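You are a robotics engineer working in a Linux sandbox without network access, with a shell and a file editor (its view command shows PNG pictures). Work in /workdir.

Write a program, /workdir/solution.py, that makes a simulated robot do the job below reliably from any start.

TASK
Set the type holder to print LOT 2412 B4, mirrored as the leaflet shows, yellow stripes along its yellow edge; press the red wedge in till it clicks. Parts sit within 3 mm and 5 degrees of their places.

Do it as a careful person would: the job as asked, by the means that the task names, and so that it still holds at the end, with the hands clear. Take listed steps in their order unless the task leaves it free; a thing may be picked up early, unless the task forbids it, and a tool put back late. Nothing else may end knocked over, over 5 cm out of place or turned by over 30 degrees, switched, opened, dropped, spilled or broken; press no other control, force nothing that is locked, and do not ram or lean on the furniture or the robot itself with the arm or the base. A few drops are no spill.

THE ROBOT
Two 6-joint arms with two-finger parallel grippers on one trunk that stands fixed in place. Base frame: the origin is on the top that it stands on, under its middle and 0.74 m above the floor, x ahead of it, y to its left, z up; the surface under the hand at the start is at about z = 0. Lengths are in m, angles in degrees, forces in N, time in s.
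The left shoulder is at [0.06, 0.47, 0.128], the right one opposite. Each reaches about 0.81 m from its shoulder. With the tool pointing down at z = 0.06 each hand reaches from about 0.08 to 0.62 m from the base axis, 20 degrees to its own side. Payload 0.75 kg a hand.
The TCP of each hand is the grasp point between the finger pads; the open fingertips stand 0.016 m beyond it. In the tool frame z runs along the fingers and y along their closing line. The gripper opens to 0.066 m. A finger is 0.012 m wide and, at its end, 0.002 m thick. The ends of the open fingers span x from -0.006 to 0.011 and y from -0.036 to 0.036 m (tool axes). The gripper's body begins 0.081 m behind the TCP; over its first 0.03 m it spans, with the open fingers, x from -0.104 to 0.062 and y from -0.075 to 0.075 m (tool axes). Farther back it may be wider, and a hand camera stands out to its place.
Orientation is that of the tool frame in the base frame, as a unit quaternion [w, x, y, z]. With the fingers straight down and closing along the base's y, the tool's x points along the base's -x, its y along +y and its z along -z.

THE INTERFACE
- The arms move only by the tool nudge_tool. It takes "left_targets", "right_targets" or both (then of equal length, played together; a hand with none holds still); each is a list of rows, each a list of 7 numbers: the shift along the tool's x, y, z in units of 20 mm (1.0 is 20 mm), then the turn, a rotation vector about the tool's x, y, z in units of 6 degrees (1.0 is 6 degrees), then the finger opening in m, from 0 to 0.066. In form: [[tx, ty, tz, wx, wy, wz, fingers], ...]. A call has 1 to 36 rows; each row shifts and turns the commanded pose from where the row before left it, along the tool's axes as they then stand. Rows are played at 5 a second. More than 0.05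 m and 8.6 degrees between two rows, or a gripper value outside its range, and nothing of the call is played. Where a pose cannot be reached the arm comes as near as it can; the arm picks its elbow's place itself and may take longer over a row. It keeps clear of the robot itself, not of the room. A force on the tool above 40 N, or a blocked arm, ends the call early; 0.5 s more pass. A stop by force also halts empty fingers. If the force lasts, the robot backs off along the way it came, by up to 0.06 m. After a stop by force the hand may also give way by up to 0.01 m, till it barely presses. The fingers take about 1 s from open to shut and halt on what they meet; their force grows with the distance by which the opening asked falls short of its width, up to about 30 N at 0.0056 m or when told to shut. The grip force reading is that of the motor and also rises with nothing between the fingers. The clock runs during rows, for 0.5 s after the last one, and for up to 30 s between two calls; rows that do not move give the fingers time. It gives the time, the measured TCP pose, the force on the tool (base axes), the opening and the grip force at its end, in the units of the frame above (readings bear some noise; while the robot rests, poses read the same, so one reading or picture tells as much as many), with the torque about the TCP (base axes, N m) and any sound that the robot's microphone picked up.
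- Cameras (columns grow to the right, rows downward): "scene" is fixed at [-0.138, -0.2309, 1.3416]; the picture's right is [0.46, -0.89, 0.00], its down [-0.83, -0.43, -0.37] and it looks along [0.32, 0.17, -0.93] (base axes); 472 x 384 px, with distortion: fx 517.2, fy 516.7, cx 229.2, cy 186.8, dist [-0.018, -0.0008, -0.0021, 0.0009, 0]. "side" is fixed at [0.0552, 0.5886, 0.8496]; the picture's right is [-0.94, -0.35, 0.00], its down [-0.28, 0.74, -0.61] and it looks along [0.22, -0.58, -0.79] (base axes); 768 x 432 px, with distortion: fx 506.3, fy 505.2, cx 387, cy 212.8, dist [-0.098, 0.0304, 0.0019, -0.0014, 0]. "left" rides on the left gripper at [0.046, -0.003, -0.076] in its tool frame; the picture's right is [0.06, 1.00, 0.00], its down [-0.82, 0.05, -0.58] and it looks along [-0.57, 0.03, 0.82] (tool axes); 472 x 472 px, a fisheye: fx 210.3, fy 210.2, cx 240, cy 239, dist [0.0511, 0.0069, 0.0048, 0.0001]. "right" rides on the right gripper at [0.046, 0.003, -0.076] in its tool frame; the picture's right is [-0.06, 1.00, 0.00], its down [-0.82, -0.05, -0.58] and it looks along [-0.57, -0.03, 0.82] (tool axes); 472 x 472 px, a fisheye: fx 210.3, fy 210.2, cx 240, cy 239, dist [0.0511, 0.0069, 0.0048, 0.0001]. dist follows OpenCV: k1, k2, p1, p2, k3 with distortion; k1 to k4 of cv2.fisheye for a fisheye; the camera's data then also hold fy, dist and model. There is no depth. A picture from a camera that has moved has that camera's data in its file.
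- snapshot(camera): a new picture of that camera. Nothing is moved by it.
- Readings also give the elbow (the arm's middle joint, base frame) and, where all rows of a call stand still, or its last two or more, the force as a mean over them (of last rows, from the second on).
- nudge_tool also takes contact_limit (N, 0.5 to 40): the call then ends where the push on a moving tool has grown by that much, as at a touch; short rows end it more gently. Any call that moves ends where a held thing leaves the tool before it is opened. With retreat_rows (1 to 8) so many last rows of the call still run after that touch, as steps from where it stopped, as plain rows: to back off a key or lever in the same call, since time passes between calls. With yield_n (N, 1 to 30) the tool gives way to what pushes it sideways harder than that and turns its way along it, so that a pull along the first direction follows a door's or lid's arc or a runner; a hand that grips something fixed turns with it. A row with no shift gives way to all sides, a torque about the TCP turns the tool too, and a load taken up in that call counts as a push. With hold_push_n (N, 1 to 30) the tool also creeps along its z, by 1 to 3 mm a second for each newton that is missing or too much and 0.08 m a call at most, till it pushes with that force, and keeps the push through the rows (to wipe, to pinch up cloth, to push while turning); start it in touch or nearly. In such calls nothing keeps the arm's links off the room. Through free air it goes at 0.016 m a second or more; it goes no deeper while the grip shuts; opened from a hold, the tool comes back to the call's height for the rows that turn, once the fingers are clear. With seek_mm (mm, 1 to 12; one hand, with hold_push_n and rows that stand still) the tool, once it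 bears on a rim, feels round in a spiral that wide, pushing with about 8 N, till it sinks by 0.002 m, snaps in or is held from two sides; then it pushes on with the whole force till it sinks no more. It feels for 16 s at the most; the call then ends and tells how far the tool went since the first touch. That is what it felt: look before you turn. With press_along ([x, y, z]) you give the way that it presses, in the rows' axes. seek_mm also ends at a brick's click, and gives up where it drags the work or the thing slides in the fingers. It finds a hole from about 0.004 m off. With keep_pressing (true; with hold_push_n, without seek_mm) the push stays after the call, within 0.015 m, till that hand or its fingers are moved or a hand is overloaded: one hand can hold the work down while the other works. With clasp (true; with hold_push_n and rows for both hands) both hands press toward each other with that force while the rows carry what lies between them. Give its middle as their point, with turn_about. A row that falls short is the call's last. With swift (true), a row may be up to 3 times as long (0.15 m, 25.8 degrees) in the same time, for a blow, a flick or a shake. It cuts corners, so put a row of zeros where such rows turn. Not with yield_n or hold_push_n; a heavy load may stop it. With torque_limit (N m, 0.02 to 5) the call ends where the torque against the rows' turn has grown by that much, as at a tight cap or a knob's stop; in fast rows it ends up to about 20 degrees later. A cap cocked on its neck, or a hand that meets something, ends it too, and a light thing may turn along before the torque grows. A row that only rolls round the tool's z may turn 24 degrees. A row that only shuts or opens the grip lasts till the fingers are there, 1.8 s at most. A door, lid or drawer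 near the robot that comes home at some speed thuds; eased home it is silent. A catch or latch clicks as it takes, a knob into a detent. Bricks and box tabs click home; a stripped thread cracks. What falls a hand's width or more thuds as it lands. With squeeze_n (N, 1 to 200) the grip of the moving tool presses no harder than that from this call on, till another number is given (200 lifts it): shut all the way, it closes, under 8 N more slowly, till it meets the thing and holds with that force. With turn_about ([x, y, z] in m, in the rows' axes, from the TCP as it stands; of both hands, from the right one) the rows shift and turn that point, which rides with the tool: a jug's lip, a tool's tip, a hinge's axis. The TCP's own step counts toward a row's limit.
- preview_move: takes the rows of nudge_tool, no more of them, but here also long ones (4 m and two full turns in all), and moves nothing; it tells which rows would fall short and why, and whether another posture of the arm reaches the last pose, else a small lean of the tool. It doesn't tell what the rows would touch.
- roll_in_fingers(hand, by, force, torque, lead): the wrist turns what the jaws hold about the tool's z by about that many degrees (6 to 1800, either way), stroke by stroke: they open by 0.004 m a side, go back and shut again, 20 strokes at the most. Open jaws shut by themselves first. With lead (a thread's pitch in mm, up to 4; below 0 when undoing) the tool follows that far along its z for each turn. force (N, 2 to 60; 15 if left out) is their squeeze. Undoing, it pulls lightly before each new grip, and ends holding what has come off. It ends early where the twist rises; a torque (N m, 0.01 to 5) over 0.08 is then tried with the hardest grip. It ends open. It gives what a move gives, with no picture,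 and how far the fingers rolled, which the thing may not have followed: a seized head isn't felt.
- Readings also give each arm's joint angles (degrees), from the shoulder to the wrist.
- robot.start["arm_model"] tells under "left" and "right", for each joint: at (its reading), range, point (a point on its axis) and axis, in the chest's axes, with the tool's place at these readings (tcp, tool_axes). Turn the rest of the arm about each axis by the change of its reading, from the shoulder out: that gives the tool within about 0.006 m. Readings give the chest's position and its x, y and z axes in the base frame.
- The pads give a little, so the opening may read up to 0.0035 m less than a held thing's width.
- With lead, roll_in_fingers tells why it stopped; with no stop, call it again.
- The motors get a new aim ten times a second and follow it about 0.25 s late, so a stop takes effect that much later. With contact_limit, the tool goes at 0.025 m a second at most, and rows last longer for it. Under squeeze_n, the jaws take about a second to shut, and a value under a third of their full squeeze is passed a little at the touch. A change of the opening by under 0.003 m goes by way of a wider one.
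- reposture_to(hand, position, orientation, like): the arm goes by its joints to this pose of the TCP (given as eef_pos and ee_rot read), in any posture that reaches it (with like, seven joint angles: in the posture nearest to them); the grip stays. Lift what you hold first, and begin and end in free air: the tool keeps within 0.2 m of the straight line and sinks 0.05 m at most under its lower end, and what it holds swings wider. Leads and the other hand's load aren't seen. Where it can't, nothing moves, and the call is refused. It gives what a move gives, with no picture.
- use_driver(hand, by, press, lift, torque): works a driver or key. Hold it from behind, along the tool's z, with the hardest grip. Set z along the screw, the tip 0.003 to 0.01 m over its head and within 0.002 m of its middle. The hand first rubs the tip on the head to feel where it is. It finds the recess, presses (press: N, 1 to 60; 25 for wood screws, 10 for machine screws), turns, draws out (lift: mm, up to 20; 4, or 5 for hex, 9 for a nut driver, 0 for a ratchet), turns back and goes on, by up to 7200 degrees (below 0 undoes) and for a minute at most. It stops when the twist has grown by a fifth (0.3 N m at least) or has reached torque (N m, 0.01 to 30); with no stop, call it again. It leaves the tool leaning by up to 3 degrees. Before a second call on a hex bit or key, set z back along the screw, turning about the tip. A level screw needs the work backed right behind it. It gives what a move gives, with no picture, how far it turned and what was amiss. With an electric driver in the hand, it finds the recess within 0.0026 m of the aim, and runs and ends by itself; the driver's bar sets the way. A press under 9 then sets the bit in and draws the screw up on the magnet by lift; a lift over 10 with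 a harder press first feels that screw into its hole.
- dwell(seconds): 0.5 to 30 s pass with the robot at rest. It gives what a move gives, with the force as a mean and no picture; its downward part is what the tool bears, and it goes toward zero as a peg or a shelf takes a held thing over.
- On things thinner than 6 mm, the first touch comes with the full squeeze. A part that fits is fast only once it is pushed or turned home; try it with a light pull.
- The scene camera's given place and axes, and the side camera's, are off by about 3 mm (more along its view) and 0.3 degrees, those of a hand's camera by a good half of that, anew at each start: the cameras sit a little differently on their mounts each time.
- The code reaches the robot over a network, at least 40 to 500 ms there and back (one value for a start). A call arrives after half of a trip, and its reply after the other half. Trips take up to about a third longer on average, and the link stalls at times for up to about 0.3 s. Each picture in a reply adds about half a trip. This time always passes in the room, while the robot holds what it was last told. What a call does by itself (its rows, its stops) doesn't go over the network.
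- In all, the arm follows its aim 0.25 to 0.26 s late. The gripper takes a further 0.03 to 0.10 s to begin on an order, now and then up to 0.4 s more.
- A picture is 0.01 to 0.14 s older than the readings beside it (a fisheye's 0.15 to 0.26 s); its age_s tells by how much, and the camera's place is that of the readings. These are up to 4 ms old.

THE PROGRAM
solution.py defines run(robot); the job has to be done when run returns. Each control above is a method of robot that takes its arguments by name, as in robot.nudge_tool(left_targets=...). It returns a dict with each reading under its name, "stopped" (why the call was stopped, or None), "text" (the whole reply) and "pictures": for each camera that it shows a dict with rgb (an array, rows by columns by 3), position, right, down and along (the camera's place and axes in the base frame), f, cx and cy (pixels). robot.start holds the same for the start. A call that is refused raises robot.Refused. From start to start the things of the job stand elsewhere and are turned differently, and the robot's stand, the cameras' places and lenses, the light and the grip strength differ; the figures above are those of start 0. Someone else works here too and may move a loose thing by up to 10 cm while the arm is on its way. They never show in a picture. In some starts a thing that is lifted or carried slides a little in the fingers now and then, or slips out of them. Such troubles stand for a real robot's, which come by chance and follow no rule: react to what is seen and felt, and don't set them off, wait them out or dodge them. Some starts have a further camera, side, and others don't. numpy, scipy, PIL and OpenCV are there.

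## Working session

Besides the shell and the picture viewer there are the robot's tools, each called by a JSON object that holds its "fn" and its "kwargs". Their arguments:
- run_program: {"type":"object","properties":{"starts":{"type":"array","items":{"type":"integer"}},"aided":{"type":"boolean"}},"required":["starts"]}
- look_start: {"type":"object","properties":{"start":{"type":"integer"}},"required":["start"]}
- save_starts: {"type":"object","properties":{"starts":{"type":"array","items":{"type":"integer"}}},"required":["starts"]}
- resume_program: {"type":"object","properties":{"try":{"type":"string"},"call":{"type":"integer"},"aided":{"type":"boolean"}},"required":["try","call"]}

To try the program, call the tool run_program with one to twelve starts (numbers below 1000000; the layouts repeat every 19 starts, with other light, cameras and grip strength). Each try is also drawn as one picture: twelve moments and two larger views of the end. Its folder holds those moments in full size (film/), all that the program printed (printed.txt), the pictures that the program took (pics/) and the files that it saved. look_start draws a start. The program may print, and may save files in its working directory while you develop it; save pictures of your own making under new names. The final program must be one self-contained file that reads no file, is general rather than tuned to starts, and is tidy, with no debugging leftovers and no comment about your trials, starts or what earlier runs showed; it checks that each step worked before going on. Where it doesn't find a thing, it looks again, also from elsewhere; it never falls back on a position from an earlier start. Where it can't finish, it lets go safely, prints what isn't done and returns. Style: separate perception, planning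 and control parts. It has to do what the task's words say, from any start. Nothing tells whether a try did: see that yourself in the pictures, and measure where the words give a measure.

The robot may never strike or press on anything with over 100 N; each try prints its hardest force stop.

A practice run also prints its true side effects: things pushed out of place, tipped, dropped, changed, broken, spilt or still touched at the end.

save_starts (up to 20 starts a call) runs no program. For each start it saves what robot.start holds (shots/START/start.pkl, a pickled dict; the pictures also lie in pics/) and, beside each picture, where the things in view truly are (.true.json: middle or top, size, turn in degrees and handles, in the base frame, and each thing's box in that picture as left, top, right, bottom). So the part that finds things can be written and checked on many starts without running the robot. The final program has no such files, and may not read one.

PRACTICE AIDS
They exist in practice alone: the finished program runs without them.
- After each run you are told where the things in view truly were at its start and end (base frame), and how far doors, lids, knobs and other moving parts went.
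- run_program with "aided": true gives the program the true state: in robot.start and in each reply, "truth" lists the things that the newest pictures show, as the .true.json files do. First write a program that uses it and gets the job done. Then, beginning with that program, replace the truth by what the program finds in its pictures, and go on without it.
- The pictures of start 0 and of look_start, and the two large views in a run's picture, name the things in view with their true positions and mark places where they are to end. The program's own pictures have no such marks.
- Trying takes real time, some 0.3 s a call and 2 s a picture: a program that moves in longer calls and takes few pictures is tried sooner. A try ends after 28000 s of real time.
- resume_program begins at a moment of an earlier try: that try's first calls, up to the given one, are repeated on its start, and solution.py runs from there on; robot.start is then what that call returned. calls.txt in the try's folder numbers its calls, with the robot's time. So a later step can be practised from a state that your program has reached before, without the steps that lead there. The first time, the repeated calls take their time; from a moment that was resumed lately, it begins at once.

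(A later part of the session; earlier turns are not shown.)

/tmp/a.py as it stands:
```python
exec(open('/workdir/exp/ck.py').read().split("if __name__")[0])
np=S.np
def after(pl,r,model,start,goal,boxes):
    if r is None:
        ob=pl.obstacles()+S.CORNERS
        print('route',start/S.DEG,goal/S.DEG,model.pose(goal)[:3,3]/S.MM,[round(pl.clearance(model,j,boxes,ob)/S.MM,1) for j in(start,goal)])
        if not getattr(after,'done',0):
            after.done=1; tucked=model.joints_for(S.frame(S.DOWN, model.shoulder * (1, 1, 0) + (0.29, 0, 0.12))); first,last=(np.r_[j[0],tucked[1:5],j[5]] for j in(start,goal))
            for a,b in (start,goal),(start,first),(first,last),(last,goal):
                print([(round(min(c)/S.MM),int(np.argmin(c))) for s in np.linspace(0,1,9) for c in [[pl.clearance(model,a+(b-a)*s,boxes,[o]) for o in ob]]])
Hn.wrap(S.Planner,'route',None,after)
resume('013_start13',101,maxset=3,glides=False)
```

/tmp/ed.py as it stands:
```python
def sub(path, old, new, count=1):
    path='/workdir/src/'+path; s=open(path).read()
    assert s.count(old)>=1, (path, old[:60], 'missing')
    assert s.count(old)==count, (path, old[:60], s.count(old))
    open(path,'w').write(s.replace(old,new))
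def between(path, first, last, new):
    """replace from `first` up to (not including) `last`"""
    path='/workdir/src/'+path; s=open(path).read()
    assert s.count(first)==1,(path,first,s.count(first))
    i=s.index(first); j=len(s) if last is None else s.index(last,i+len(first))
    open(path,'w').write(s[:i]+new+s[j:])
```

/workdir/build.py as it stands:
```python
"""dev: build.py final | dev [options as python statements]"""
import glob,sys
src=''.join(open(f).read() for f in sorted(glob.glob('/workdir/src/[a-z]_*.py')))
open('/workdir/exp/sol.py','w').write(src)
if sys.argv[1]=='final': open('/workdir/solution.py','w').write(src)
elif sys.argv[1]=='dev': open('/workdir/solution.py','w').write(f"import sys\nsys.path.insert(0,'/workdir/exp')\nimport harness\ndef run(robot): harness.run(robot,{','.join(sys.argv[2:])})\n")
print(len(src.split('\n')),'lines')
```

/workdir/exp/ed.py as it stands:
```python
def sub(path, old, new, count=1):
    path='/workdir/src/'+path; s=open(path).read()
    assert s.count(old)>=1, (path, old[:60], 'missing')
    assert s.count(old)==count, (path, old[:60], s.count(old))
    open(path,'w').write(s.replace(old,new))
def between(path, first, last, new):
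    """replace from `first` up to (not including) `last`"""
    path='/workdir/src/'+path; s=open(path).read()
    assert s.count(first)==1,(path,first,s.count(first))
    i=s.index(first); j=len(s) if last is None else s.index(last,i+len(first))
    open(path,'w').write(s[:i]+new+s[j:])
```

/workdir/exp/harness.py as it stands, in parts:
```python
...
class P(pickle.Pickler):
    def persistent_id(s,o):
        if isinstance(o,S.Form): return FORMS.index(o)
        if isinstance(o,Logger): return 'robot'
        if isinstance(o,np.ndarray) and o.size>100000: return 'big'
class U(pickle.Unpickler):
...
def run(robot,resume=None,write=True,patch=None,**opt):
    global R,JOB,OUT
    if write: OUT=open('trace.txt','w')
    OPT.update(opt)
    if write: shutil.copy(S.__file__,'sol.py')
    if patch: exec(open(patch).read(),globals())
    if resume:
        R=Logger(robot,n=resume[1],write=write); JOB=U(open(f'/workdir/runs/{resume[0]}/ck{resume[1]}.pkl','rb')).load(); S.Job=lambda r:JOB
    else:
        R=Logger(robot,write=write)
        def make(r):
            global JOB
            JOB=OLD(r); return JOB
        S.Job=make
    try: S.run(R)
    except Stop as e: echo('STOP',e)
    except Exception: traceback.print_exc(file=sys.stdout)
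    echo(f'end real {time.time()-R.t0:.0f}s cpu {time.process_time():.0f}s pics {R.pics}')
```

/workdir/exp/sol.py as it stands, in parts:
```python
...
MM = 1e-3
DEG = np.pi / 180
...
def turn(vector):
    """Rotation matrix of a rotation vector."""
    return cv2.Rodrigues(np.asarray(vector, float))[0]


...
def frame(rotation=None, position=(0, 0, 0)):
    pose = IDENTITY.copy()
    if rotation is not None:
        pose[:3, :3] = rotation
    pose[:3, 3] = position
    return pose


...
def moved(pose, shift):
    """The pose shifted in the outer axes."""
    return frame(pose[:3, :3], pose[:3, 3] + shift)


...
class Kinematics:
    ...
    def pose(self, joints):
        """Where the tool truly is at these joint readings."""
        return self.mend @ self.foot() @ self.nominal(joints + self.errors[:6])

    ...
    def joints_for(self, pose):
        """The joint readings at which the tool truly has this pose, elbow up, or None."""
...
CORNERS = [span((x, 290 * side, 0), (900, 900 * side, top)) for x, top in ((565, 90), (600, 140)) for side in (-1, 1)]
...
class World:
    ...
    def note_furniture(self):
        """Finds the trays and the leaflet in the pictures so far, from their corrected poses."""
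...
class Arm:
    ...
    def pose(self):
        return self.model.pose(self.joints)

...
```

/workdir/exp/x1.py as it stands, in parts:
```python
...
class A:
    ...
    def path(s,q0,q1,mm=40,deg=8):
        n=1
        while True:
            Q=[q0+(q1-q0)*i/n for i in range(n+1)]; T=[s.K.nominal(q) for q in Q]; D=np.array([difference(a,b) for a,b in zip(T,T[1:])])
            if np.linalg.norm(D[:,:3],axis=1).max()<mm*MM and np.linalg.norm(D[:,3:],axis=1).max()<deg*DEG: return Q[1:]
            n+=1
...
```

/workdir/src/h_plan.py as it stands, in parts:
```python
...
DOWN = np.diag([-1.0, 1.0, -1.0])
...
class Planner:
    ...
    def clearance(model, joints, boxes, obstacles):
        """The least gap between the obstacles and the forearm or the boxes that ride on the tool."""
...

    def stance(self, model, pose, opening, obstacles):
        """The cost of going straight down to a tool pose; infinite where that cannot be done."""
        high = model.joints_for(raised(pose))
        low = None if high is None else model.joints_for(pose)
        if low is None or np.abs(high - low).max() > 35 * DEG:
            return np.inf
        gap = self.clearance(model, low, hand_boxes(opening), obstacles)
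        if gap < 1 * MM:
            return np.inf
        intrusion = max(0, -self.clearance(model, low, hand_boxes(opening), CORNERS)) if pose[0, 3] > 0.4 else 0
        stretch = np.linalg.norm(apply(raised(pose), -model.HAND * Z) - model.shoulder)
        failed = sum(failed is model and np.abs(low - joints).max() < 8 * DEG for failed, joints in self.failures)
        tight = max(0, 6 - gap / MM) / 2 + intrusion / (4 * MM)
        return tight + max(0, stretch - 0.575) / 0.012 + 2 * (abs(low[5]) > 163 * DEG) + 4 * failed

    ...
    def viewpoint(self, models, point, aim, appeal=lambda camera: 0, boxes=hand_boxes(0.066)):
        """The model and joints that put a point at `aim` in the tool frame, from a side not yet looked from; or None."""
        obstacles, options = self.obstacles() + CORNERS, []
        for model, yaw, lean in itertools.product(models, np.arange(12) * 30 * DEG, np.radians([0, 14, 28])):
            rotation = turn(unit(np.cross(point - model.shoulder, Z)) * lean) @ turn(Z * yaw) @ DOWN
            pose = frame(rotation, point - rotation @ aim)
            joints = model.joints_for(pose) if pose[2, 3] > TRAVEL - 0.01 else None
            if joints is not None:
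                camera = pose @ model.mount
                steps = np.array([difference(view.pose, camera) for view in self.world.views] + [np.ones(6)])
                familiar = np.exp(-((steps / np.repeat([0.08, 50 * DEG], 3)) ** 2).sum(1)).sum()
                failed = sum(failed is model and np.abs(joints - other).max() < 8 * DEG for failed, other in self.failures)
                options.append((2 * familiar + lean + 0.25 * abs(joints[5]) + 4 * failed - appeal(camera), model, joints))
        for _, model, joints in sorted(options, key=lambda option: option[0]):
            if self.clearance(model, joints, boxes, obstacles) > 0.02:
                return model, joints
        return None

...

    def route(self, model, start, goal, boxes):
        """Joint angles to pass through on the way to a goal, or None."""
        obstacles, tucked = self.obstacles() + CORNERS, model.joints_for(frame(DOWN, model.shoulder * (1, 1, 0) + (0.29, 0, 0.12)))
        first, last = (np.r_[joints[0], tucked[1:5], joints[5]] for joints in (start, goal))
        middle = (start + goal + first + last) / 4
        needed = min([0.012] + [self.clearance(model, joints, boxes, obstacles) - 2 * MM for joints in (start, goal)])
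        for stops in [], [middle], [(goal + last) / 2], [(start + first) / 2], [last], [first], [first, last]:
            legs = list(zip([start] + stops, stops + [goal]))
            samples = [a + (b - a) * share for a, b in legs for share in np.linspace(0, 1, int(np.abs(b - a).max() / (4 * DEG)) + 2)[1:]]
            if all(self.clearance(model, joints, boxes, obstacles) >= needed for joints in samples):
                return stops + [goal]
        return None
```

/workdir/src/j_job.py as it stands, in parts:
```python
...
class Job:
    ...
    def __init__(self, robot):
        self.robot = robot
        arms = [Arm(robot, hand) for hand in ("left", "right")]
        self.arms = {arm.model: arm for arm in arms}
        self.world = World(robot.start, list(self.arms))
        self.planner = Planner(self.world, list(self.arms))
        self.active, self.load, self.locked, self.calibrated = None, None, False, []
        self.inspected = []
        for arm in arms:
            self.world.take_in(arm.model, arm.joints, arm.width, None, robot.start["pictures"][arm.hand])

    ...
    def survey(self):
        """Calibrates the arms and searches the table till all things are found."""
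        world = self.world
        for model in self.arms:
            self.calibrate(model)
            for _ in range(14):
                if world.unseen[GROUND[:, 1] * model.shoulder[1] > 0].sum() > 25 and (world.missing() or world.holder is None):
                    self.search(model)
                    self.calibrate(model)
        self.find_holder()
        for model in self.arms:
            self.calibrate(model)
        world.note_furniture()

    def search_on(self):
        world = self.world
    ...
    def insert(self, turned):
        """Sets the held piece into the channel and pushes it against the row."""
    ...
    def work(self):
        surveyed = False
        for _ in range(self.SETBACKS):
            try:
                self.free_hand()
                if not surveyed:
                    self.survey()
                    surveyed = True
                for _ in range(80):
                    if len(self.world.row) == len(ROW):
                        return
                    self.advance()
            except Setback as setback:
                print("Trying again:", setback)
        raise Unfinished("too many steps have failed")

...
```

```bash
cd /workdir; python3 -X faulthandler exp/ck.py 013_start13 101 2>&1 | cut -c1-200 | head -20; echo rc ${PIPESTATUS[0]}; cat exp/ck.py | head -12; ls -la runs/013_start13/ck101.pkl
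```

```text
Fatal Python error: Segmentation fault

Current thread 0x00007f2fd1ac4780 (most recent call first):
  File "/workdir/exp/sol.py", line 486 in sample
  File "/workdir/exp/sol.py", line 494 in flatten
  File "/workdir/exp/sol.py", line 969 in find_trays
  File "/workdir/exp/sol.py", line 1308 in note_furniture
  File "/workdir/exp/sol.py", line 1787 in survey
  File "/workdir/exp/harness.py", line 71 in new
  File "/workdir/exp/sol.py", line 2026 in work
  File "/workdir/exp/sol.py", line 2051 in run
  File "/workdir/exp/harness.py", line 124 in run
  File "/workdir/exp/ck.py", line 7 in resume
  File "/workdir/exp/ck.py", line 8 in <module>

Extension modules: numpy._core._multiarray_umath, numpy.linalg._umath_linalg, scipy._lib._ccallback_c, _cyutility, scipy._cyutility, numpy.random._common, numpy.random.bit_generator, numpy.random._bou
rc 139
# continue offline from a checkpoint with the current build: ck.py RUN N  (import for job)
import sys; sys.path.insert(0,'/workdir/exp')
import harness as Hn,pickle
S=Hn.S
def resume(run,n,**opt):
    log=Hn.readlog(f'/workdir/runs/{run}/log.pkl'); r=Hn.Replay(log); r.i=n
    Hn.run(r,resume=(run,n),write=False,**opt); return Hn.JOB
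if __name__=='__main__': resume(sys.argv[1],int(sys.argv[2]))
-rw-r--r-- 1 agent agent 143873 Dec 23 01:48 runs/013_start13/ck101.pkl
```

```bash
cd /workdir; python3 - <<'EOF'
import sys; sys.path.insert(0,'exp')
from ed import *
sub('j_job.py','''        surveyed = False
        for _ in range(self.SETBACKS):''','''        for _ in range(self.SETBACKS):''')
sub('j_job.py','''                if not surveyed:
                    self.survey()
                    surveyed = True
''','''                if not self.surveyed:
                    self.survey()
''')
sub('j_job.py','''        world.note_furniture()
''','''        world.note_furniture()
        self.surveyed = True
''')
sub('j_job.py','''        self.active, self.load, self.locked, self.calibrated = None, None, False, []
        self.inspected = []
''','''        self.active, self.load, self.surveyed, self.locked = None, None, False, False
        self.calibrated, self.inspected = [], []
''')
EOF
sed -i 's/S.Job=lambda r:JOB/JOB.surveyed=True; S.Job=lambda r:JOB/' exp/harness.py; python3 build.py dev; python3 /tmp/a.py 2>&1 | cut -c1-250
```

```text
2056 lines
[101 0s] == advance 0 [] real 0s cpu 1s
[101 0s] pick L [117.7 84.4 1.5 -59.8] left lean 0 open 42 cost 0.0 -> slot
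Traceback (most recent call last):
  File "/workdir/exp/harness.py", line 124, in run
    try: S.run(R)
         ~~~~~^^^
  File "/workdir/exp/sol.py", line 2050, in run
    job.work()
    ~~~~~~~~^^
  File "/workdir/exp/sol.py", line 2030, in work
    self.advance()
    ~~~~~~~~~~~~^^
  File "/workdir/exp/harness.py", line 71, in new
    r=old(self,*a,**k)
  File "/workdir/exp/sol.py", line 2005, in advance
    if self.pick(transfer):
       ~~~~~~~~~^^^^^^^^^^
  File "/workdir/exp/harness.py", line 71, in new
    r=old(self,*a,**k)
  File "/workdir/exp/sol.py", line 1858, in pick
    if not as_planned():
           ~~~~~~~~~~^^
  File "/workdir/exp/sol.py", line 1850, in as_planned
    view = self.look()
  File "/workdir/exp/harness.py", line 71, in new
    r=old(self,*a,**k)
  File "/workdir/exp/sol.py", line 1689, in look
    return self.world.take_in(arm.model, arm.joints, arm.width, self.load, picture)
           ~~~~~~~~~~~~~~~~~~^^^^^^^^^^^^^^^^^^^^^^^^^^^^^^^^^^^^^^^^^^^^^^^^^^^^^^
  File "/workdir/exp/sol.py", line 1211, in take_in
    view = View(picture, look.camera(), self.calibration.doubt(look))
                                        ~~~~~~~~~~~~~~~~~~~~~~^^^^^^
  File "/workdir/exp/sol.py", line 1059, in doubt
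    variance = np.diag(slope @ self.covariance[np.ix_(index, index)] @ slope.T + self.SLIP)
                               ~~~~~~~~~~~~~~~^^^^^^^^^^^^^^^^^^^^^^
TypeError: 'NoneType' object is not subscriptable
[104 255s] PRINT end real 0s cpu 1s pics 1
```

```bash
cd /workdir; sed -i "s/and o.size>100000: return/and o.size>100000 and o.ndim==3: return/; s/JOB.surveyed=True;/JOB.surveyed=True; JOB.world.calibration.covariance is None and JOB.world.calibration.solve(1);/" exp/harness.py; python3 /tmp/a.py 2>&1 | cut -c1-250
```

```text
[101 0s] == advance 0 [] real 0s cpu 1s
[101 0s] pick L [117.7 84.4 1.5 -59.8] left lean 0 open 42 cost 0.0 -> slot
[104 255s] look#1 as_pla l [116 88 52] d=0.5/0.19 T,O,L
[108 260s] look#2 as_pla l [119 87 26] d=0.5/0.19 T,O,L
[109 262s]    fingers 0 -> 26.9
[109 262s] forget L [118.3 83.6 0.0 -60.2]
route [82.0 11.3 103.5 -2.0 65.0 -160.4] [83.9 28.1 77.2 -1.5 74.5 75.0] [115.7 -9.5 85.0] [np.float64(32.9), np.float64(15.4)]
[(33, 3), (11, 3), (-16, 3), (-45, 3), (-32, 3), (11, 3), (0, 3), (-6, 3), (15, 3)]
[(33, 3), (37, 3), (42, 3), (46, 3), (50, 3), (55, 3), (60, 3), (64, 3), (69, 3)]
[(69, 3), (79, 22), (75, 22), (43, 3), (35, 3), (30, 3), (53, 3), (80, 26), (86, 22)]
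[(86, 22), (61, 3), (36, 3), (11, 3), (7, 3), (9, 3), (11, 3), (13, 3), (15, 3)]
[110 264s] PRINT Trying again: no free way there
route [82.0 11.3 103.5 -2.0 65.0 -160.4] [81.8 12.6 101.6 -1.5 65.7 -10.5] [120.0 77.7 85.0] [np.float64(32.9), np.float64(17.0)]
[110 264s] PRINT Trying again: no free way there
route [82.0 11.3 103.5 -2.0 65.0 -160.4] [81.8 12.6 101.6 -1.5 65.7 -10.5] [120.0 77.7 85.0] [np.float64(32.9), np.float64(17.0)]
[110 264s] PRINT Trying again: no free way there
[110 264s] PRINT STOP maxset
[110 264s] PRINT end real 3s cpu 4s pics 2
```

```bash
cd /workdir; python3 - <<'EOF'
import sys; sys.path.insert(0,'exp')
from ed import *
between('h_plan.py','    def route(self',None,'''    def route(self, model, start, goal, boxes):
        """Joint angles to pass through on the way to a goal, or None. A detour backs away, swings over and comes in."""
        obstacles, tucked = self.obstacles() + CORNERS, model.joints_for(frame(DOWN, model.shoulder * (1, 1, 0) + (0.29, 0, 0.12)))
        least = min(self.clearance(model, joints, boxes, obstacles) for joints in (start, goal)) - 2 * MM

        def free(a, b):
            shares = sorted(np.linspace(0, 1, int(np.abs(b - a).max() / (4 * DEG)) + 2), key=lambda share: abs(share - 0.5))
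            return all(self.clearance(model, a + (b - a) * share, boxes, obstacles) >= min(margin, least) for share in shares)

        def exits(joints):
            shifts = [turn(Z * angle) @ (reach, 0, 0.02) for angle in np.arange(6) * 60 * DEG for reach in (0.07, 0.14)]
            stops = [np.r_[joints[0], tucked[1:5], joints[5]]] + [model.joints_for(moved(model.pose(joints), shift)) for shift in shifts]
            return [joints] + [stop for stop in stops if stop is not None and abs(stop[5] - joints[5]) < 1 and free(joints, stop)]

        for margin in 12 * MM, 6 * MM:
            if free(start, goal):
                return [goal]
            ways = [np.array([start, first, last, goal]) for first, last in itertools.product(exits(start), exits(goal))]
            for way in sorted(ways, key=lambda way: np.abs(np.diff(way[:, :3], axis=0)).sum()):
                if free(way[1], way[2]):
                    return [stop for before, stop in zip(way, way[1:]) if (stop != before).any()]
        return None
''')
sub('h_plan.py','''        failed = sum(failed is model and np.abs(low - joints).max() < 8 * DEG for failed, joints in self.failures)
''','')
sub('h_plan.py','''2 * (abs(low[5]) > 163 * DEG) + 4 * failed''','''2 * (abs(low[5]) > 163 * DEG) + self.misgiving(model, low, high)''')
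sub('h_plan.py','''                failed = sum(failed is model and np.abs(joints - other).max() < 8 * DEG for failed, other in self.failures)
''','')
sub('h_plan.py','''abs(joints[5]) + 4 * failed - appeal''','''abs(joints[5]) + self.misgiving(model, joints) - appeal''')
sub('h_plan.py','''    def stance(self''','''    def misgiving(self, model, *postures):
        """The cost of postures near which this arm has failed before."""
        return 4 * sum(failed is model and np.abs(postures - joints).max(1).min() < 8 * DEG for failed, joints in self.failures)

    def stance(self''')
EOF
python3 build.py dev maxpics=190 maxset=5; python3 /tmp/a.py 2>&1 | cut -c1-250
```

```text
2068 lines
[101 0s] == advance 0 [] real 0s cpu 1s
[101 0s] pick L [117.7 84.4 1.5 -59.8] left lean 0 open 42 cost 0.0 -> slot
[104 255s] look#1 as_pla l [116 88 52] d=0.5/0.19 T,O,L
[108 260s] look#2 as_pla l [119 87 26] d=0.5/0.19 T,O,L
[109 262s]    fingers 0 -> 26.9
[109 262s] forget L [118.3 83.6 0.0 -60.2]
[110 264s] PRINT STOP log ends
[110 264s] PRINT end real 2s cpu 3s pics 2
```

```bash
cd /workdir; cat exp/tplan.py
```

```text
import sys; sys.path.insert(0,'/workdir/exp')
exec(open('/workdir/exp/dev.py').read())
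LF=pickle.load(open('exp/leaflets.pkl','rb'))
def mk(form,T,lab=None):
    t=Thing(form,T,T,None,T)
    if lab in list(GLYPHS): t.reading=np.eye(11)[GLYPHS.index(lab)]
    return t
for i in map(int,sys.argv[1:]):
    s=pickle.load(open(f'shots/{i}/start.pkl','rb')); models=[Kinematics(s,h) for h in('left','right')]; w=World(s,models); w.unseen[:]=0; P=Planner(w,models)
    for t in alltruth(i):
        T=tpose(t); l=label(t)
        if 'holder' in t['name']: w.holder=mk(HOLDER,T)
        elif 'case' in t['name']: w.trays.append(Box(moved(T,Z*.005),np.array([.1,.075,.005])))
        elif l: w.pieces.append(mk(FORMS['type'][1] if t['tilt'] else upright_form(l),T,l))
    out=[]; t0=time.time(); q={m:P.parking(m) for m in models}; worst=0
    for step in range(40):
        if len(w.row)==12: break
        l=ROW[len(w.row)]; t1=time.time(); tr=cheapest(filter(None,(P.next_transfer(t) for t in w.labelled(l)))); worst=max(worst,time.time()-t1)
        if tr is None: out.append(f'{l}:FAIL'); w.row.append(SLOTS[len(w.row)]); continue
        m=tr.model; a=m.joints_for(raised(tr.thing.latest@tr.grip.tool)); w.pieces.remove(tr.thing); G=P.slot_pose(tr.goal) if tr.slotted else tr.goal; b=m.joints_for(raised(G@tr.grip.tool))
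        r1=P.route(m,q[m],a,hand_boxes(.04)); r2=P.route(m,a,b,hand_boxes(.028)+[tr.thing.form.box(inverse(tr.grip.tool))]); q[m]=b
        lean=np.arccos(-tr.grip.tool[2,2])/DEG
        out.append(f"{l}{'lr'[models.index(m)]}{lean:.0f}{'' if tr.slotted else '>'}c{tr.cost:.0f}"+''.join('!' if r is None else '~'*(len(r)-1) for r in(r1,r2)))
        if tr.slotted: w.row.append(SLOTS[len(w.row)])
        elif G[2,2]<.9: w.pieces.append(mk(FORMS['type'][0],flat_frame(*tr.thing.form.box(G).pose[:2,3],0,heading(G[:3,1])-np.pi/2),l))
        else: w.pieces.append(mk(tr.thing.form,G,l))
    print(i,f'{time.time()-t0:.0f}s worst {worst:.0f}',' '.join(out),flush=True)
```

```bash
cd /workdir; sed -i 's/G=P.slot_pose(tr.goal) if/G=P.slot_pose(w.entry(SIDE_GAP))@tr.goal if/' exp/tplan.py; (python3 exp/tplan.py 0 1 2 3 4 5 6 7 8 9 & python3 exp/tplan.py 10 11 12 13 14 15 16 17 18; wait) 2>&1 | sort -n | sed 's/space/_/g; s/wedge/W/g'
```

```text
0 7s worst 1 Lr24c2~ Ol12c3~ Tl0>c2~~~~ Tr0c0 _l12c1 2r0c0 4r0c1 1l0c0~~ 2l0c0 _l12c1~~ Bl0c0~~ 4l12c2 Wr0c0
1 6s worst 1 Lr0>c0 Ll0c0 Ol0c0 Tl0c0~ _l0c0 2l0c0 4r24c4~ 1l0c0 2r24>c3~~ 2l0c0 _l0c0 Bl0c0~~ 4r12c1 Wr12c1
2 5s worst 1 Lr0c1 Ol0>c1 Or0c0 Tr24c3 _l0>c1 _r0c0 2r0c0 4r0c0 1r12>c2 1r0c0 2r0c1 _r12c2 Bl24c3 4r0c0~ Wr0c0
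3 3s worst 0 Ll0c0 Ol0c0 Tl12c2 _l0c0~ 2r24c2 4r24c2 1l12c1 2r0>c2 2r12c1 _l24c2 Bl24c3 4r0c0 Wr0c0
4 4s worst 1 Lr0c0 Ol12>c1 Or0c0 Tl0c0 _l0c0 2r0c0 4r0c0~~ 1l0c1 2r0c1 _l0c0 Bl12c1 4r12c1 Wr12c3
5 4s worst 1 Lr0c0~ Ol0c0 Tl34>c4 Tl0c0 _l0c0 2r12c1 4r12c1~~ 1l0c1 2r24c2 _l0c0 Bl0c1 4r24c3 Wr24c4~~
6 3s worst 0 Lr12c2 Or0c0 Tl24c2 _l12c1 2r0c0~~ 4r0c0 1l0c0 2r12c1 _l0c0 Bl0c0 4r0c0 Wr0c1
7 10s worst 2 Lr0c0 Ol12c2 Tl12c1 _r0c0 2r34>c3 2r0c0 4r12>c1 4l0c0 1l0c1 2r34>c6 2r0c0 _l0c0~ Bl0c1 4r24c2 Wr12c1
8 3s worst 1 Lr0c1 Ol0>c0 Or0c0 Tr24c2 _r0c0 2r0c0 4r0c0 1l24>c2~~ 1r0c0 2r0c1 _r0c2 Bl0c1 4r0c2 Wr0c0
9 4s worst 1 Lr0>c2 Lr12c2 Ol24c2 Tl0c0 _l0c0 2r0c0 4r0c0 1l0c0 2r24c2 _l0c0 Bl0c0 4r12c2 Wr0c0
10 3s worst 0 Ll12c3 Ol12c1 Tl0c2~ _l0c1 2r0c0 4r0c0 1l0c1 2r24c2~ _l24c3 Bl0c0 4l0c1 Wr0c0
11 3s worst 1 Lr12c5~ Ol0c0 Tl0c1 _l0c0 2l0c0 4l0c0 1l0c1 2r24c2 _l0c0 Bl0c0 4r24c3~~ Wr24c4
12 4s worst 1 Lr0c0 Ol12c2 Tl12c2 _l0c1 2r12c1 4l0c1 1l0>c1 1l0c1 2r24c2~ _l0c1 Bl0c1 4r12>c2 4l0c1 Wr24c4~
13 3s worst 1 Lr34>c4 Lr0c0 Ol0c2 Tl0c0 _l0c0 2r0c0 4r0c0 1l0c0 2r0c0 _r0c1 Bl0c1 4r0c0 Wr0c0
14 6s worst 2 Lr0c0 Ol34>c6 Ol12c1 Tl0c1~~ _l0c0 2r0c0 4r0c0 1l12c4~ 2r0c1 _l0c0 Bl0c0 4r12c2 Wr24c2
15 5s worst 1 Lr0c0 Or24c4 Tl24c3 _l24c2 2r0c0 4r0c1~~ 1r0c0 2r12>c1 2r0c0 _l12c1~~ Bl0c2 4l24c2 Wr0c0
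16 3s worst 1 Ll0c0 Ol12c2 Tl0>c1 Tl0c0 _l0c0 2r0c0 4r0c0 1l0c0 2r0c1 _l0c0 Bl12c1 4r0c0 Wr0c0
17 9s worst 1 Lr12c2 Ol0c1 Tl0>c2~~~ Tr0c0 _l0c1 2r0c1 4r12c1~~ 1l12c2 2r12>c1 2r0c0 _r12>c1 _r0c0 Bl0c1~~ 4l12c1 Wr12c1
18 4s worst 0 Lr12c1 Ol0c0 Tl0c0~~~ _l0c0 2l0c0 4r0c0 1l24c2~~ 2r0c1 _l0c0 Bl24c3 4r24c2~~ Wr24c2~
```

{"fn": "run_program", "kwargs": {"starts": [20,21,26,27,32,33,36,37], "aided": true}}

```text
start 20: the program ran to its end; ended at 984 s after 491 calls; force stops 0; side effects: none; picture: runs/014_start20/film.png
truly, at the start (base frame, m): type holder middle [0.346, 0.077, 0.011], turned 98.0 degrees; letter l type middle [0.38, -0.178, 0.011], turned 156.0 degrees; letter o type middle [0.245, 0.494, 0.011], turned -166.0 degrees; letter t type middle [0.407, 0.384, 0.011], turned -139.0 degrees; brass space middle [0.208, 0.155, 0.009], turned -88.0 degrees; figure two type middle [0.128, -0.023, 0.011], turned -101.0 degrees; figure four type middle [0.338, -0.383, 0.011], turned 121.0 degrees; figure one type middle [0.05, 0.241, 0.011], turned 138.0 degrees; figure two type middle [0.011, -0.09, 0.011], turned -131.0 degrees; brass space middle [0.283, 0.244, 0.014], turned 70.0 degrees; letter b type middle [0.17, 0.047, 0.011], turned -13.0 degrees; figure four type middle [0.41, -0.07, 0.011], turned 73.0 degrees; lock wedge middle [0.046, -0.278, 0.013], turned 67.0 degrees; figure three type middle [0.231, -0.135, 0.016], turned -90.0 degrees; figure eight type middle [0.239, 0.25, 0.016], turned -93.0 degrees; type case middle [0.262, -0.195, 0.005], turned -90.0 degrees
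truly, at the end (base frame, m): type holder middle [0.346, 0.077, 0.011], turned 99.0 degrees; letter l type middle [0.371, 0.164, 0.025], turned 99.0 degrees; letter o type middle [0.373, 0.148, 0.025], turned 99.0 degrees; letter t type middle [0.375, 0.132, 0.025], turned 99.0 degrees; brass space middle [0.377, 0.12, 0.023], turned -81.0 degrees; figure two type middle [0.379, 0.107, 0.025], turned 99.0 degrees; figure four type middle [0.393, 0.018, 0.025], turned 99.0 degrees; figure one type middle [0.384, 0.075, 0.025], turned 99.0 degrees; figure two type middle [0.386, 0.059, 0.025], turned 99.0 degrees; brass space middle [0.388, 0.046, 0.023], turned -81.0 degrees; letter b type middle [0.39, 0.034, 0.025], turned 99.0 degrees; figure four type middle [0.382, 0.091, 0.025], turned 99.0 degrees; lock wedge middle [0.395, 0.001, 0.027], turned -81.0 degrees; type case middle [0.273, 0.309, 0.005], turned -93.0 degrees; figure seven type middle [0.303, 0.287, 0.016], turned -93.0 degrees; figure eight type middle [0.239, 0.25, 0.016], turned -93.0 degrees
[491] Done: the row is set and the wedge has clicked.
[491] end real 1436s cpu 147s pics 133

start 21: the program ran to its end; ended at 835 s after 413 calls; force stops 0; side effects: none; picture: runs/014_start21/film.png
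truly, at the start (base frame, m): type holder middle [0.256, -0.063, 0.011], turned -6.0 degrees; letter l type middle [0.257, -0.172, 0.011], turned 68.0 degrees; letter o type middle [0.175, 0.205, 0.011], turned -5.0 degrees; letter t type middle [0.112, -0.035, 0.011], turned -82.0 degrees; brass space middle [0.109, 0.29, 0.009], turned -169.0 degrees; figure two type middle [0.305, -0.47, 0.011], turned -93.0 degrees; figure four type middle [0.324, -0.266, 0.016], turned 161.0 degrees; figure one type middle [0.315, 0.049, 0.011], turned 148.0 degrees; figure two type middle [0.429, -0.299, 0.011], turned -108.0 degrees; brass space middle [0.202, 0.119, 0.009], turned -129.0 degrees; letter b type middle [0.477, 0.233, 0.011], turned -34.0 degrees; figure four type middle [0.079, -0.228, 0.011], turned -75.0 degrees; lock wedge middle [0.419, -0.159, 0.013], turned -68.0 degrees; figure eight type middle [0.281, 0.105, 0.016], turned -90.0 degrees; figure seven type middle [0.343, 0.145, 0.016], turned -90.0 degrees; figure three type middle [0.276, -0.274, 0.016], turned -94.0 degrees
truly, at the end (base frame, m): type holder middle [0.256, -0.063, 0.011], turned -6.0 degrees; letter l type middle [0.334, -0.109, 0.025], turned -6.0 degrees; letter o type middle [0.318, -0.107, 0.025], turned -6.0 degrees; letter t type middle [0.302, -0.106, 0.025], turned -6.0 degrees; brass space middle [0.29, -0.104, 0.023], turned 174.0 degrees; figure two type middle [0.277, -0.103, 0.025], turned -6.0 degrees; figure four type middle [0.187, -0.092, 0.025], turned -7.0 degrees; figure one type middle [0.245, -0.099, 0.025], turned -6.0 degrees; figure two type middle [0.229, -0.097, 0.025], turned -6.0 degrees; brass space middle [0.216, -0.096, 0.023], turned -6.0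 degrees; letter b type middle [0.203, -0.094, 0.025], turned -6.0 degrees; figure four type middle [0.261, -0.101, 0.025], turned -6.0 degrees; lock wedge middle [0.17, -0.091, 0.027], turned -7.0 degrees; figure five type middle [0.27, -0.354, 0.016], turned -94.0 degrees; type case middle [0.302, -0.336, 0.005], turned -94.0 degrees; figure three type middle [0.276, -0.274, 0.016], turned -94.0 degrees
[315] Trying again: the fingers do not get round the piece
[413] Done: the row is set and the wedge has clicked.
[413] end real 1252s cpu 126s pics 117

start 26: the program ran to its end; ended at 791 s after 432 calls; force stops 0; side effects: none; picture: runs/014_start26/film.png
truly, at the start (base frame, m): type holder middle [0.335, -0.022, 0.011], turned -93.0 degrees; letter l type middle [0.279, -0.328, 0.016], turned 99.0 degrees; letter o type middle [0.192, 0.214, 0.011], turned 130.0 degrees; letter t type middle [0.301, 0.421, 0.011], turned -121.0 degrees; brass space middle [0.205, -0.038, 0.009], turned -146.0 degrees; figure two type middle [0.399, -0.273, 0.008], turned -7.0 degrees; figure four type middle [0.191, -0.425, 0.011], turned 121.0 degrees; figure one type middle [0.159, 0.115, 0.011], turned -67.0 degrees; figure two type middle [0.541, -0.298, 0.011], turned -74.0 degrees; brass space middle [0.462, 0.329, 0.009], turned 92.0 degrees; letter b type middle [0.132, 0.311, 0.011], turned -62.0 degrees; figure four type middle [0.446, 0.028, 0.011], turned -142.0 degrees; lock wedge middle [0.43, -0.109, 0.013], turned 170.0 degrees; figure eight type middle [0.281, 0.205, 0.016], turned -90.0 degrees; figure seven type middle [0.343, 0.245, 0.016], turned -90.0 degrees; type case middle [0.312, 0.265, 0.005], turned -90.0 degrees
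truly, at the end (base frame, m): type holder middle [0.335, -0.022, 0.011], turned -93.0 degrees; letter l type middle [0.293, -0.103, 0.025], turned -93.0 degrees; letter o type middle [0.294, -0.087, 0.025], turned -93.0 degrees; letter t type middle [0.294, -0.071, 0.025], turned -93.0 degrees; brass space middle [0.295, -0.058, 0.023], turned 87.0 degrees; figure two type middle [0.298, 0.003, 0.025], turned -93.0 degrees; figure four type middle [0.296, -0.029, 0.025], turned -93.0 degrees; figure one type middle [0.297, -0.013, 0.025], turned -93.0 degrees; figure two type middle [0.296, -0.045, 0.025], turned -93.0 degrees; brass space middle [0.299, 0.016, 0.023], turned -93.0 degrees; letter b type middle [0.299, 0.03, 0.025], turned -93.0 degrees; figure four type middle [0.301, 0.046, 0.025], turned -93.0 degrees; lock wedge middle [0.301, 0.063, 0.027], turned -93.0 degrees; figure five type middle [0.267, -0.273, 0.016], turned -86.0 degrees; type case middle [0.312, 0.265, 0.005], turned -90.0 degrees; figure seven type middle [0.343, 0.245, 0.016], turned -90.0 degrees
[432] Done: the row is set and the wedge has clicked.
[432] end real 1235s cpu 134s pics 124

start 27: the program ran to its end; ended at 734 s after 383 calls; force stops 0; side effects: none; picture: runs/014_start27/film.png
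truly, at the start (base frame, m): type holder middle [0.335, -0.09, 0.011], turned -90.0 degrees; letter l type middle [0.459, -0.462, 0.011], turned -160.0 degrees; letter o type middle [0.164, 0.31, 0.011], turned 61.0 degrees; letter t type middle [0.428, 0.044, 0.011], turned -116.0 degrees; brass space middle [0.239, -0.027, 0.009], turned -69.0 degrees; figure two type middle [0.168, -0.006, 0.011], turned 45.0 degrees; figure four type middle [0.203, -0.1, 0.011], turned -5.0 degrees; figure one type middle [0.529, 0.193, 0.011], turned 38.0 degrees; figure two type middle [0.135, -0.28, 0.011], turned 54.0 degrees; brass space middle [0.147, 0.057, 0.009], turned -16.0 degrees; letter b type middle [0.134, 0.144, 0.011], turned 98.0 degrees; figure four type middle [0.432, -0.086, 0.011], turned -44.0 degrees; lock wedge middle [0.206, -0.161, 0.013], turned -134.0 degrees; figure eight type middle [0.281, 0.105, 0.016], turned -90.0 degrees; figure seven type middle [0.343, 0.145, 0.016], turned -90.0 degrees; type case middle [0.312, 0.165, 0.005], turned -90.0 degrees
truly, at the end (base frame, m): type holder middle [0.335, -0.09, 0.011], turned -90.0 degrees; letter l type middle [0.297, -0.173, 0.025], turned -90.0 degrees; letter o type middle [0.297, -0.157, 0.025], turned -90.0 degrees; letter t type middle [0.297, -0.141, 0.025], turned -90.0 degrees; brass space middle [0.297, -0.054, 0.023], turned -90.0 degrees; figure two type middle [0.297, -0.067, 0.025], turned -90.0 degrees; figure four type middle [0.297, -0.099, 0.025], turned -90.0 degrees; figure one type middle [0.297, -0.083, 0.025], turned -90.0 degrees; figure two type middle [0.297, -0.115, 0.025], turned -90.0 degrees; brass space middle [0.297, -0.128, 0.023], turned 90.0 degrees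; letter b type middle [0.297, -0.041, 0.025], turned -90.0 degrees; figure four type middle [0.297, -0.024, 0.025], turned -90.0 degrees; lock wedge middle [0.297, -0.007, 0.027], turned 90.0 degrees; figure five type middle [0.281, -0.365, 0.016], turned -90.0 degrees; type case middle [0.312, -0.345, 0.005], turned -90.0 degrees; figure three type middle [0.281, -0.285, 0.016], turned -90.0 degrees
[383] Done: the row is set and the wedge has clicked.
[383] end real 1131s cpu 118s pics 106

start 32: the program ran to its end; ended at 765 s after 410 calls; force stops 0; side effects: none; picture: runs/014_start32/film.png
truly, at the start (base frame, m): type holder middle [0.188, -0.054, 0.011], turned 173.0 degrees; letter l type middle [0.445, -0.231, 0.008], turned -174.0 degrees; letter o type middle [0.192, 0.084, 0.011], turned 173.0 degrees; letter t type middle [0.19, 0.13, 0.011], turned -116.0 degrees; brass space middle [0.434, -0.129, 0.009], turned 7.0 degrees; figure two type middle [0.23, -0.519, 0.011], turned 103.0 degrees; figure four type middle [0.376, -0.157, 0.011], turned 155.0 degrees; figure one type middle [0.314, 0.329, 0.011], turned 110.0 degrees; figure two type middle [0.379, -0.377, 0.016], turned -130.0 degrees; brass space middle [0.196, 0.212, 0.009], turned 174.0 degrees; letter b type middle [0.433, 0.143, 0.011], turned 107.0 degrees; figure four type middle [0.36, -0.09, 0.011], turned 153.0 degrees; lock wedge middle [0.187, -0.309, 0.013], turned -50.0 degrees; figure seven type middle [0.343, 0.145, 0.016], turned -90.0 degrees; figure eight type middle [0.281, 0.105, 0.016], turned -90.0 degrees; type case middle [0.312, 0.165, 0.005], turned -90.0 degrees
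truly, at the end (base frame, m): type holder middle [0.188, -0.054, 0.011], turned 173.0 degrees; letter l type middle [0.11, -0.008, 0.025], turned 173.0 degrees; letter o type middle [0.126, -0.009, 0.025], turned 173.0 degrees; letter t type middle [0.142, -0.011, 0.025], turned 173.0 degrees; brass space middle [0.229, -0.021, 0.023], turned 173.0 degrees; figure two type middle [0.168, -0.014, 0.025], turned 173.0 degrees; figure four type middle [0.257, -0.025, 0.025], turned 173.0 degrees; figure one type middle [0.2, -0.018, 0.025], turned 173.0 degrees; figure two type middle [0.216, -0.02, 0.025], turned 173.0 degrees; brass space middle [0.155, -0.013, 0.023], turned -7.0 degrees; letter b type middle [0.241, -0.023, 0.025], turned 173.0 degrees; figure four type middle [0.184, -0.016, 0.025], turned 173.0 degrees; lock wedge middle [0.275, -0.027, 0.027], turned -7.0 degrees; figure five type middle [0.313, -0.319, 0.016], turned -90.0 degrees; type case middle [0.344, -0.299, 0.005], turned -90.0 degrees; figure three type middle [0.313, -0.239, 0.016], turned -90.0 degrees
[410] Done: the row is set and the wedge has clicked.
[410] end real 1163s cpu 130s pics 119

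start 33: the program ran to its end; ended at 945 s after 451 calls; force stops 0; side effects: none; picture: runs/014_start33/film.png
truly, at the start (base frame, m): type holder middle [0.335, 0.01, 0.011], turned -90.0 degrees; letter l type middle [0.184, -0.053, 0.011], turned -22.0 degrees; letter o type middle [0.418, 0.162, 0.008], turned -155.0 degrees; letter t type middle [0.088, 0.141, 0.011], turned 4.0 degrees; brass space middle [0.231, 0.062, 0.009], turned -142.0 degrees; figure two type middle [0.422, -0.172, 0.011], turned -65.0 degrees; figure four type middle [0.16, -0.347, 0.011], turned 92.0 degrees; figure one type middle [0.095, 0.067, 0.011], turned 84.0 degrees; figure two type middle [0.201, -0.124, 0.011], turned -2.0 degrees; brass space middle [0.17, 0.02, 0.009], turned -119.0 degrees; letter b type middle [0.241, 0.422, 0.011], turned 91.0 degrees; figure four type middle [0.357, -0.19, 0.016], turned -54.0 degrees; lock wedge middle [0.432, -0.033, 0.013], turned -177.0 degrees; figure three type middle [0.281, -0.185, 0.016], turned -90.0 degrees; type case middle [0.312, -0.245, 0.005], turned -90.0 degrees; figure five type middle [0.281, -0.265, 0.016], turned -90.0 degrees
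truly, at the end (base frame, m): type holder middle [0.332, 0.006, 0.011], turned -89.0 degrees; letter l type middle [0.296, -0.078, 0.025], turned -89.0 degrees; letter o type middle [0.296, -0.062, 0.025], turned -89.0 degrees; letter t type middle [0.296, -0.046, 0.025], turned -89.0 degrees; brass space middle [0.294, 0.041, 0.023], turned 91.0 degrees; figure two type middle [0.294, 0.028, 0.025], turned -89.0 degrees; figure four type middle [0.294, 0.07, 0.025], turned -89.0 degrees; figure one type middle [0.295, 0.012, 0.025], turned -89.0 degrees; figure two type middle [0.295, -0.02, 0.025], turned -89.0 degrees; brass space middle [0.295, -0.033, 0.023], turned 91.0 degrees; letter b type middle [0.294, 0.054, 0.025], turned -89.0 degrees; figure four type middle [0.295, -0.004, 0.025], turned -89.0 degrees; lock wedge middle [0.294, 0.088, 0.028], turned -90.0 degrees; figure five type middle [0.281, -0.265, 0.016], turned -90.0 degrees; type case middle [0.312, 0.265, 0.005], turned -90.0 degrees; figure seven type middle [0.343, 0.245, 0.016], turned -90.0 degrees
[451] Done: the row is set and the wedge has clicked.
[451] end real 1395s cpu 148s pics 128

start 36: the program ran to its end; ended at 769 s after 399 calls; force stops 0; side effects: none; picture: runs/014_start36/film.png
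truly, at the start (base frame, m): type holder middle [0.226, 0.002, 0.011], turned -87.0 degrees; letter l type middle [0.329, -0.091, 0.011], turned 54.0 degrees; letter o type middle [0.259, 0.423, 0.011], turned -119.0 degrees; letter t type middle [0.032, 0.126, 0.011], turned 77.0 degrees; brass space middle [0.347, 0.169, 0.009], turned -169.0 degrees; figure two type middle [0.26, -0.258, 0.016], turned 31.0 degrees; figure four type middle [0.329, 0.048, 0.011], turned -14.0 degrees; figure one type middle [0.363, 0.096, 0.011], turned 6.0 degrees; figure two type middle [0.092, -0.343, 0.011], turned -176.0 degrees; brass space middle [0.099, -0.02, 0.009], turned 107.0 degrees; letter b type middle [0.065, 0.181, 0.011], turned 148.0 degrees; figure four type middle [0.426, -0.308, 0.011], turned -140.0 degrees; lock wedge middle [0.347, -0.199, 0.013], turned -45.0 degrees; leaflet middle [0.5, 0.026, 0.133], turned -88.0 degrees; figure seven type middle [0.243, 0.245, 0.016], turned -90.0 degrees; figure eight type middle [0.181, 0.205, 0.016], turned -90.0 degrees
truly, at the end (base frame, m): type holder middle [0.226, 0.002, 0.011], turned -87.0 degrees; letter l type middle [0.193, -0.083, 0.025], turned -87.0 degrees; letter o type middle [0.193, -0.067, 0.025], turned -87.0 degrees; letter t type middle [0.192, -0.051, 0.025], turned -87.0 degrees; brass space middle [0.191, -0.038, 0.023], turned -87.0 degrees; figure two type middle [0.19, -0.025, 0.025], turned -87.0 degrees; figure four type middle [0.186, 0.065, 0.025], turned -87.0 degrees; figure one type middle [0.188, 0.007, 0.025], turned -87.0 degrees; figure two type middle [0.188, 0.023, 0.025], turned -87.0 degrees; brass space middle [0.187, 0.036, 0.023], turned -87.0 degrees; letter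 b type middle [0.187, 0.049, 0.025], turned -87.0 degrees; figure four type middle [0.189, -0.009, 0.025], turned -87.0 degrees; lock wedge middle [0.185, 0.082, 0.027], turned 93.0 degrees; desk calendar middle [0.547, -0.43, 0.065], turned -105.0 degrees; pen pot middle [0.557, 0.43, 0.049], turned -90.0 degrees; figure seven type middle [0.243, 0.245, 0.016], turned -90.0 degrees
[399] Done: the row is set and the wedge has clicked.
[399] end real 1196s cpu 132s pics 110

start 37: the program ran to its end; ended at 722 s after 335 calls; force stops 0; side effects: none; picture: runs/014_start37/film.png
truly, at the start (base frame, m): type holder middle [0.311, 0.022, 0.011], turned -95.0 degrees; letter l type middle [0.113, -0.076, 0.011], turned 97.0 degrees; letter o type middle [0.163, 0.192, 0.011], turned 116.0 degrees; letter t type middle [0.498, 0.286, 0.011], turned 100.0 degrees; brass space middle [0.211, -0.003, 0.009], turned 12.0 degrees; figure two type middle [0.145, 0.03, 0.011], turned 90.0 degrees; figure four type middle [0.41, -0.365, 0.011], turned -170.0 degrees; figure one type middle [0.488, 0.236, 0.011], turned 152.0 degrees; figure two type middle [0.112, -0.311, 0.011], turned 79.0 degrees; brass space middle [0.088, 0.117, 0.009], turned 60.0 degrees; letter b type middle [0.082, 0.354, 0.011], turned 69.0 degrees; figure four type middle [0.28, -0.115, 0.011], turned -105.0 degrees; lock wedge middle [0.084, -0.136, 0.013], turned 126.0 degrees; figure seven type middle [0.289, 0.232, 0.016], turned -89.0 degrees; figure three type middle [0.231, -0.185, 0.016], turned -90.0 degrees; figure eight type middle [0.228, 0.19, 0.016], turned -89.0 degrees
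truly, at the end (base frame, m): type holder middle [0.311, 0.022, 0.011], turned -95.0 degrees; letter l type middle [0.266, -0.058, 0.025], turned -95.0 degrees; letter o type middle [0.268, -0.042, 0.025], turned -95.0 degrees; letter t type middle [0.269, -0.026, 0.025], turned -95.0 degrees; brass space middle [0.27, -0.013, 0.023], turned -95.0 degrees; figure two type middle [0.271, 0.0, 0.025], turned -95.0 degrees; figure four type middle [0.41, -0.365, 0.011], turned -170.0 degrees; figure one type middle [0.274, 0.032, 0.025], turned -95.0 degrees; figure two type middle [0.275, 0.048, 0.025], turned -95.0 degrees; brass space middle [0.276, 0.061, 0.023], turned 85.0 degrees; letter b type middle [0.082, 0.354, 0.011], turned 69.0 degrees; figure four type middle [0.272, 0.016, 0.025], turned -95.0 degrees; lock wedge middle [0.084, -0.136, 0.013], turned 126.0 degrees; type case middle [0.254, 0.249, 0.005], turned -88.0 degrees; figure eight type middle [0.225, 0.188, 0.016], turned -88.0 degrees; figure seven type middle [0.286, 0.23, 0.016], turned -88.0 degrees
[47] Trying again: no way to move 'L'
[329] Trying again: the left arm did not get there (None)
[331] Trying again: the left arm did not get there (None)
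[333] Trying again: the left arm did not get there (None)
[335] Trying again: the left arm did not get there (None)
[335] STOP maxset
[335] end real 1061s cpu 107s pics 95
```

```bash
cd /workdir; python3 exp/sm.py 014_ | sed 's/space/_/g; s/wedge/W/g' | cut -c1-900
```

```text
014_start20 survey 20[] (0) 42:LR0>put (4) 59:LL0 (6) 83:OL0 (6) 106:TL0 (6) 129:_L0 (6) 152:2L0 (6) 175:4R0>put (4) 193:4R12>put (4) 210:4L0 Hmiss#63 Hmiss#64 (7) 236:1L0 Hmiss#70 Hmiss#71 (7) 261:2R24>put (4) 279:2L0 (6) 303:_L0 (6) 326:BL0 (7) 352:None:sideL0>put Hmiss#102 Hmiss#103 Hmiss#106 (7) 376:None:sideR34>put Hmiss#107 Hmiss#108 Hmiss#109 Hmiss#110 Hmiss#112 (6) 400:None:downL34>put Hmiss#113 Hmiss#114 Hmiss#115 Hmiss#116 (5) 421:None:sideR34>put (4) 438:4L12 (6) 462:WR12 snap <491 Done: the row is set and the W has clicked.> <491 end real 1436s cpu 147s pics 133> Fmax 14 [[-0.1, 1.0, 2.1], [-0.6, 0.1, 1.0], [-1.4, 0.1, 2.2]] 

014_start21 survey 23[] (0) 48:LR0 Hmiss#25 (7) 73:OL0>put (5) 94:OR0 Hmiss#36 Hmiss#37 (7) 120:TR12 (6) 143:_L0>put (4) 161:_R0 Hmiss#53 Hmiss#54 Hmiss#55 Hmiss#56 (9) 193:2R0 (6) 216:4R0 (6) 239:1R12>put (4) 256:1R0 (6) 279:2R12 (6) 302:_R12 <315 Trying again: the fingers do not get round the piece> (4) 316:_R24 (6) 339:BL24 (6) 363:4R0 (6) 387:WR0 snap <413 Done: the row is set and the W has clicked.> <413 end real 1252s cpu 126s pics 117> Fmax 12 [[-0.4, 0.7, 1.4], [-0.5, 0.2, 0.7], [-1.9, -0.6, 1.4]] 

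014_start26 survey 26['2'] (0) 54:LR0 (6) 77:OL12 (10) 115:TL12 (10) 152:_R0 (6) 176:2R34>put (4) 193:2R0 (6) 216:4R12>put (4) 233:4L0 (6) 257:1L0 (7) 283:None:sideR34>put (4) 293:None:sideR34>put (4) 310:2R0 (6) 333:_L0 (6) 357:BL0 (6) 380:4R24 (7) 406:WR12 snap <432 Done: the row is set and the W has clicked.> <432 end real 1235s cpu 134s pics 124> Fmax 12 [[-0.4, 0.4, 1.2], [0.7, 1.2, 1.7], [-0.7, 0.1, 0.8]] 

014_start27 Hmiss#12 Hmiss#13 Hmiss#14 survey 19[] (0) 40:LR0 (6) 63:OL0>put (4) 81:OR0 (6) 105:TR24 (6) 128:_R0 (9) 163:2R0 (6) 186:4R0 (6) 209:1L24>put SLIDE#65[0.1 1.0 4.3]1/3 (4) 227:1R0 (7) 253:2R0 (8) 282:_R0 (6) 305:BL0 (6) 329:4R0 (7) 356:WR0 snap <383 Done: the row is set and the W has clicked.> <383 end real 1131s cpu 118s pics 106> Fmax 14 [[-0.5, 0.5, 1.0], [0.5, 1.0, 1.6], [-0.8, 0.0, 2.2]] 

014_start32 survey 29['L'] (1) 63:None:sideR34>put (6) 79:None:sideR34>put (1) 83:None:sideR12>put (5) 103:None:sideL34>put (4) 121:LL0 (6) 145:OL0 (6) 168:TL0 (6) 191:_L0 (6) 214:2R0 (6) 238:4R0 (6) 261:1L0 (7) 287:2R0 (6) 311:_R0 (6) 334:BL0 (6) 359:4R0 (6) 383:WR0 snap <410 Done: the row is set and the W has clicked.> <410 end real 1163s cpu 130s pics 119> Fmax 14 [[-0.8, 0.0, 0.6], [-0.9, 0.1, 1.1], [-0.8, -0.1, 0.7]] 

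014_start33 survey 27['O'] (0) 56:LR0 Hmiss#34 (7) 82:None:sideL0>put Hmiss#35 Hmiss#36 (5) 102:None:sideR34>put (4) 120:OR0 (6) 143:TL0 (6) 168:_L0 (6) 191:2R0 (6) 215:4R0 (6) 238:1L12 (9) 274:2R12 Hmiss#84 (7) 300:_L0 (6) 324:BL0 (10) 361:4R12 (6) 385:WR24 snap <407 TEXT None ['heard: pop']> <451 Done: the row is set and the W has clicked.> <451 end real 1395s cpu 148s pics 128> Fmax 9 [[-0.2, 0.4, 1.3], [-0.2, 0.9, 1.4], [-1.0, -0.1, 1.3]] 

014_start36 survey 22[] (0) 47:LR12 Hmiss#23 Hmiss#24 (7) 72:OL0 (6) 96:TL0 (12) 144:_L0 (6) 167:2R0 (6) 191:4R0 (6) 214:1L12 (6) 238:2R12>put (4) 256:2R0 (6) 279:_R12>put Hmiss#84 Hmiss#85 (5) 299:_R0 (6) 323:BL0 (6) 347:4L12 (6) 371:WR12 snap <399 Done: the row is set and the W has clicked.> <399 end real 1196s cpu 132s pics 110> Fmax 12 [[-0.7, 0.0, 0.7], [-0.4, 0.1, 0.7], [-1.2, -0.6, 0.2]] 

014_start37 survey 21[] (0) 44:LR24 <47 Trying again: no way to move 'L'> Hmiss#23 Hmiss#24 (6) 58:LL34>put (4) 76:LR0 (6) 100:OL0 (6) 124:TL0 (9) 159:_L0 (10) 196:2L0 (9) 231:4R0 (6) 255:1L0 (6) 279:2R12 (6) 303:_L0 (6) 327:BL24 <329 Trying again: the left arm did not get there (None)> (0) 329:BL34>put <331 Trying again: the left arm did not get there (None)> (0) 331:BL24 <333 Trying again: the left arm did not get there (None)> (0) 333:BL44>put <335 Trying again: the left arm did not get there (None)> <335 STOP maxset> <335 end real 1061s cpu 107s pics 95> Fmax 10 [[-1.0, -0.4, 0.2], [0.3, 0.8, 1.4], [-1.0, -0.3, 0.4]] 
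```

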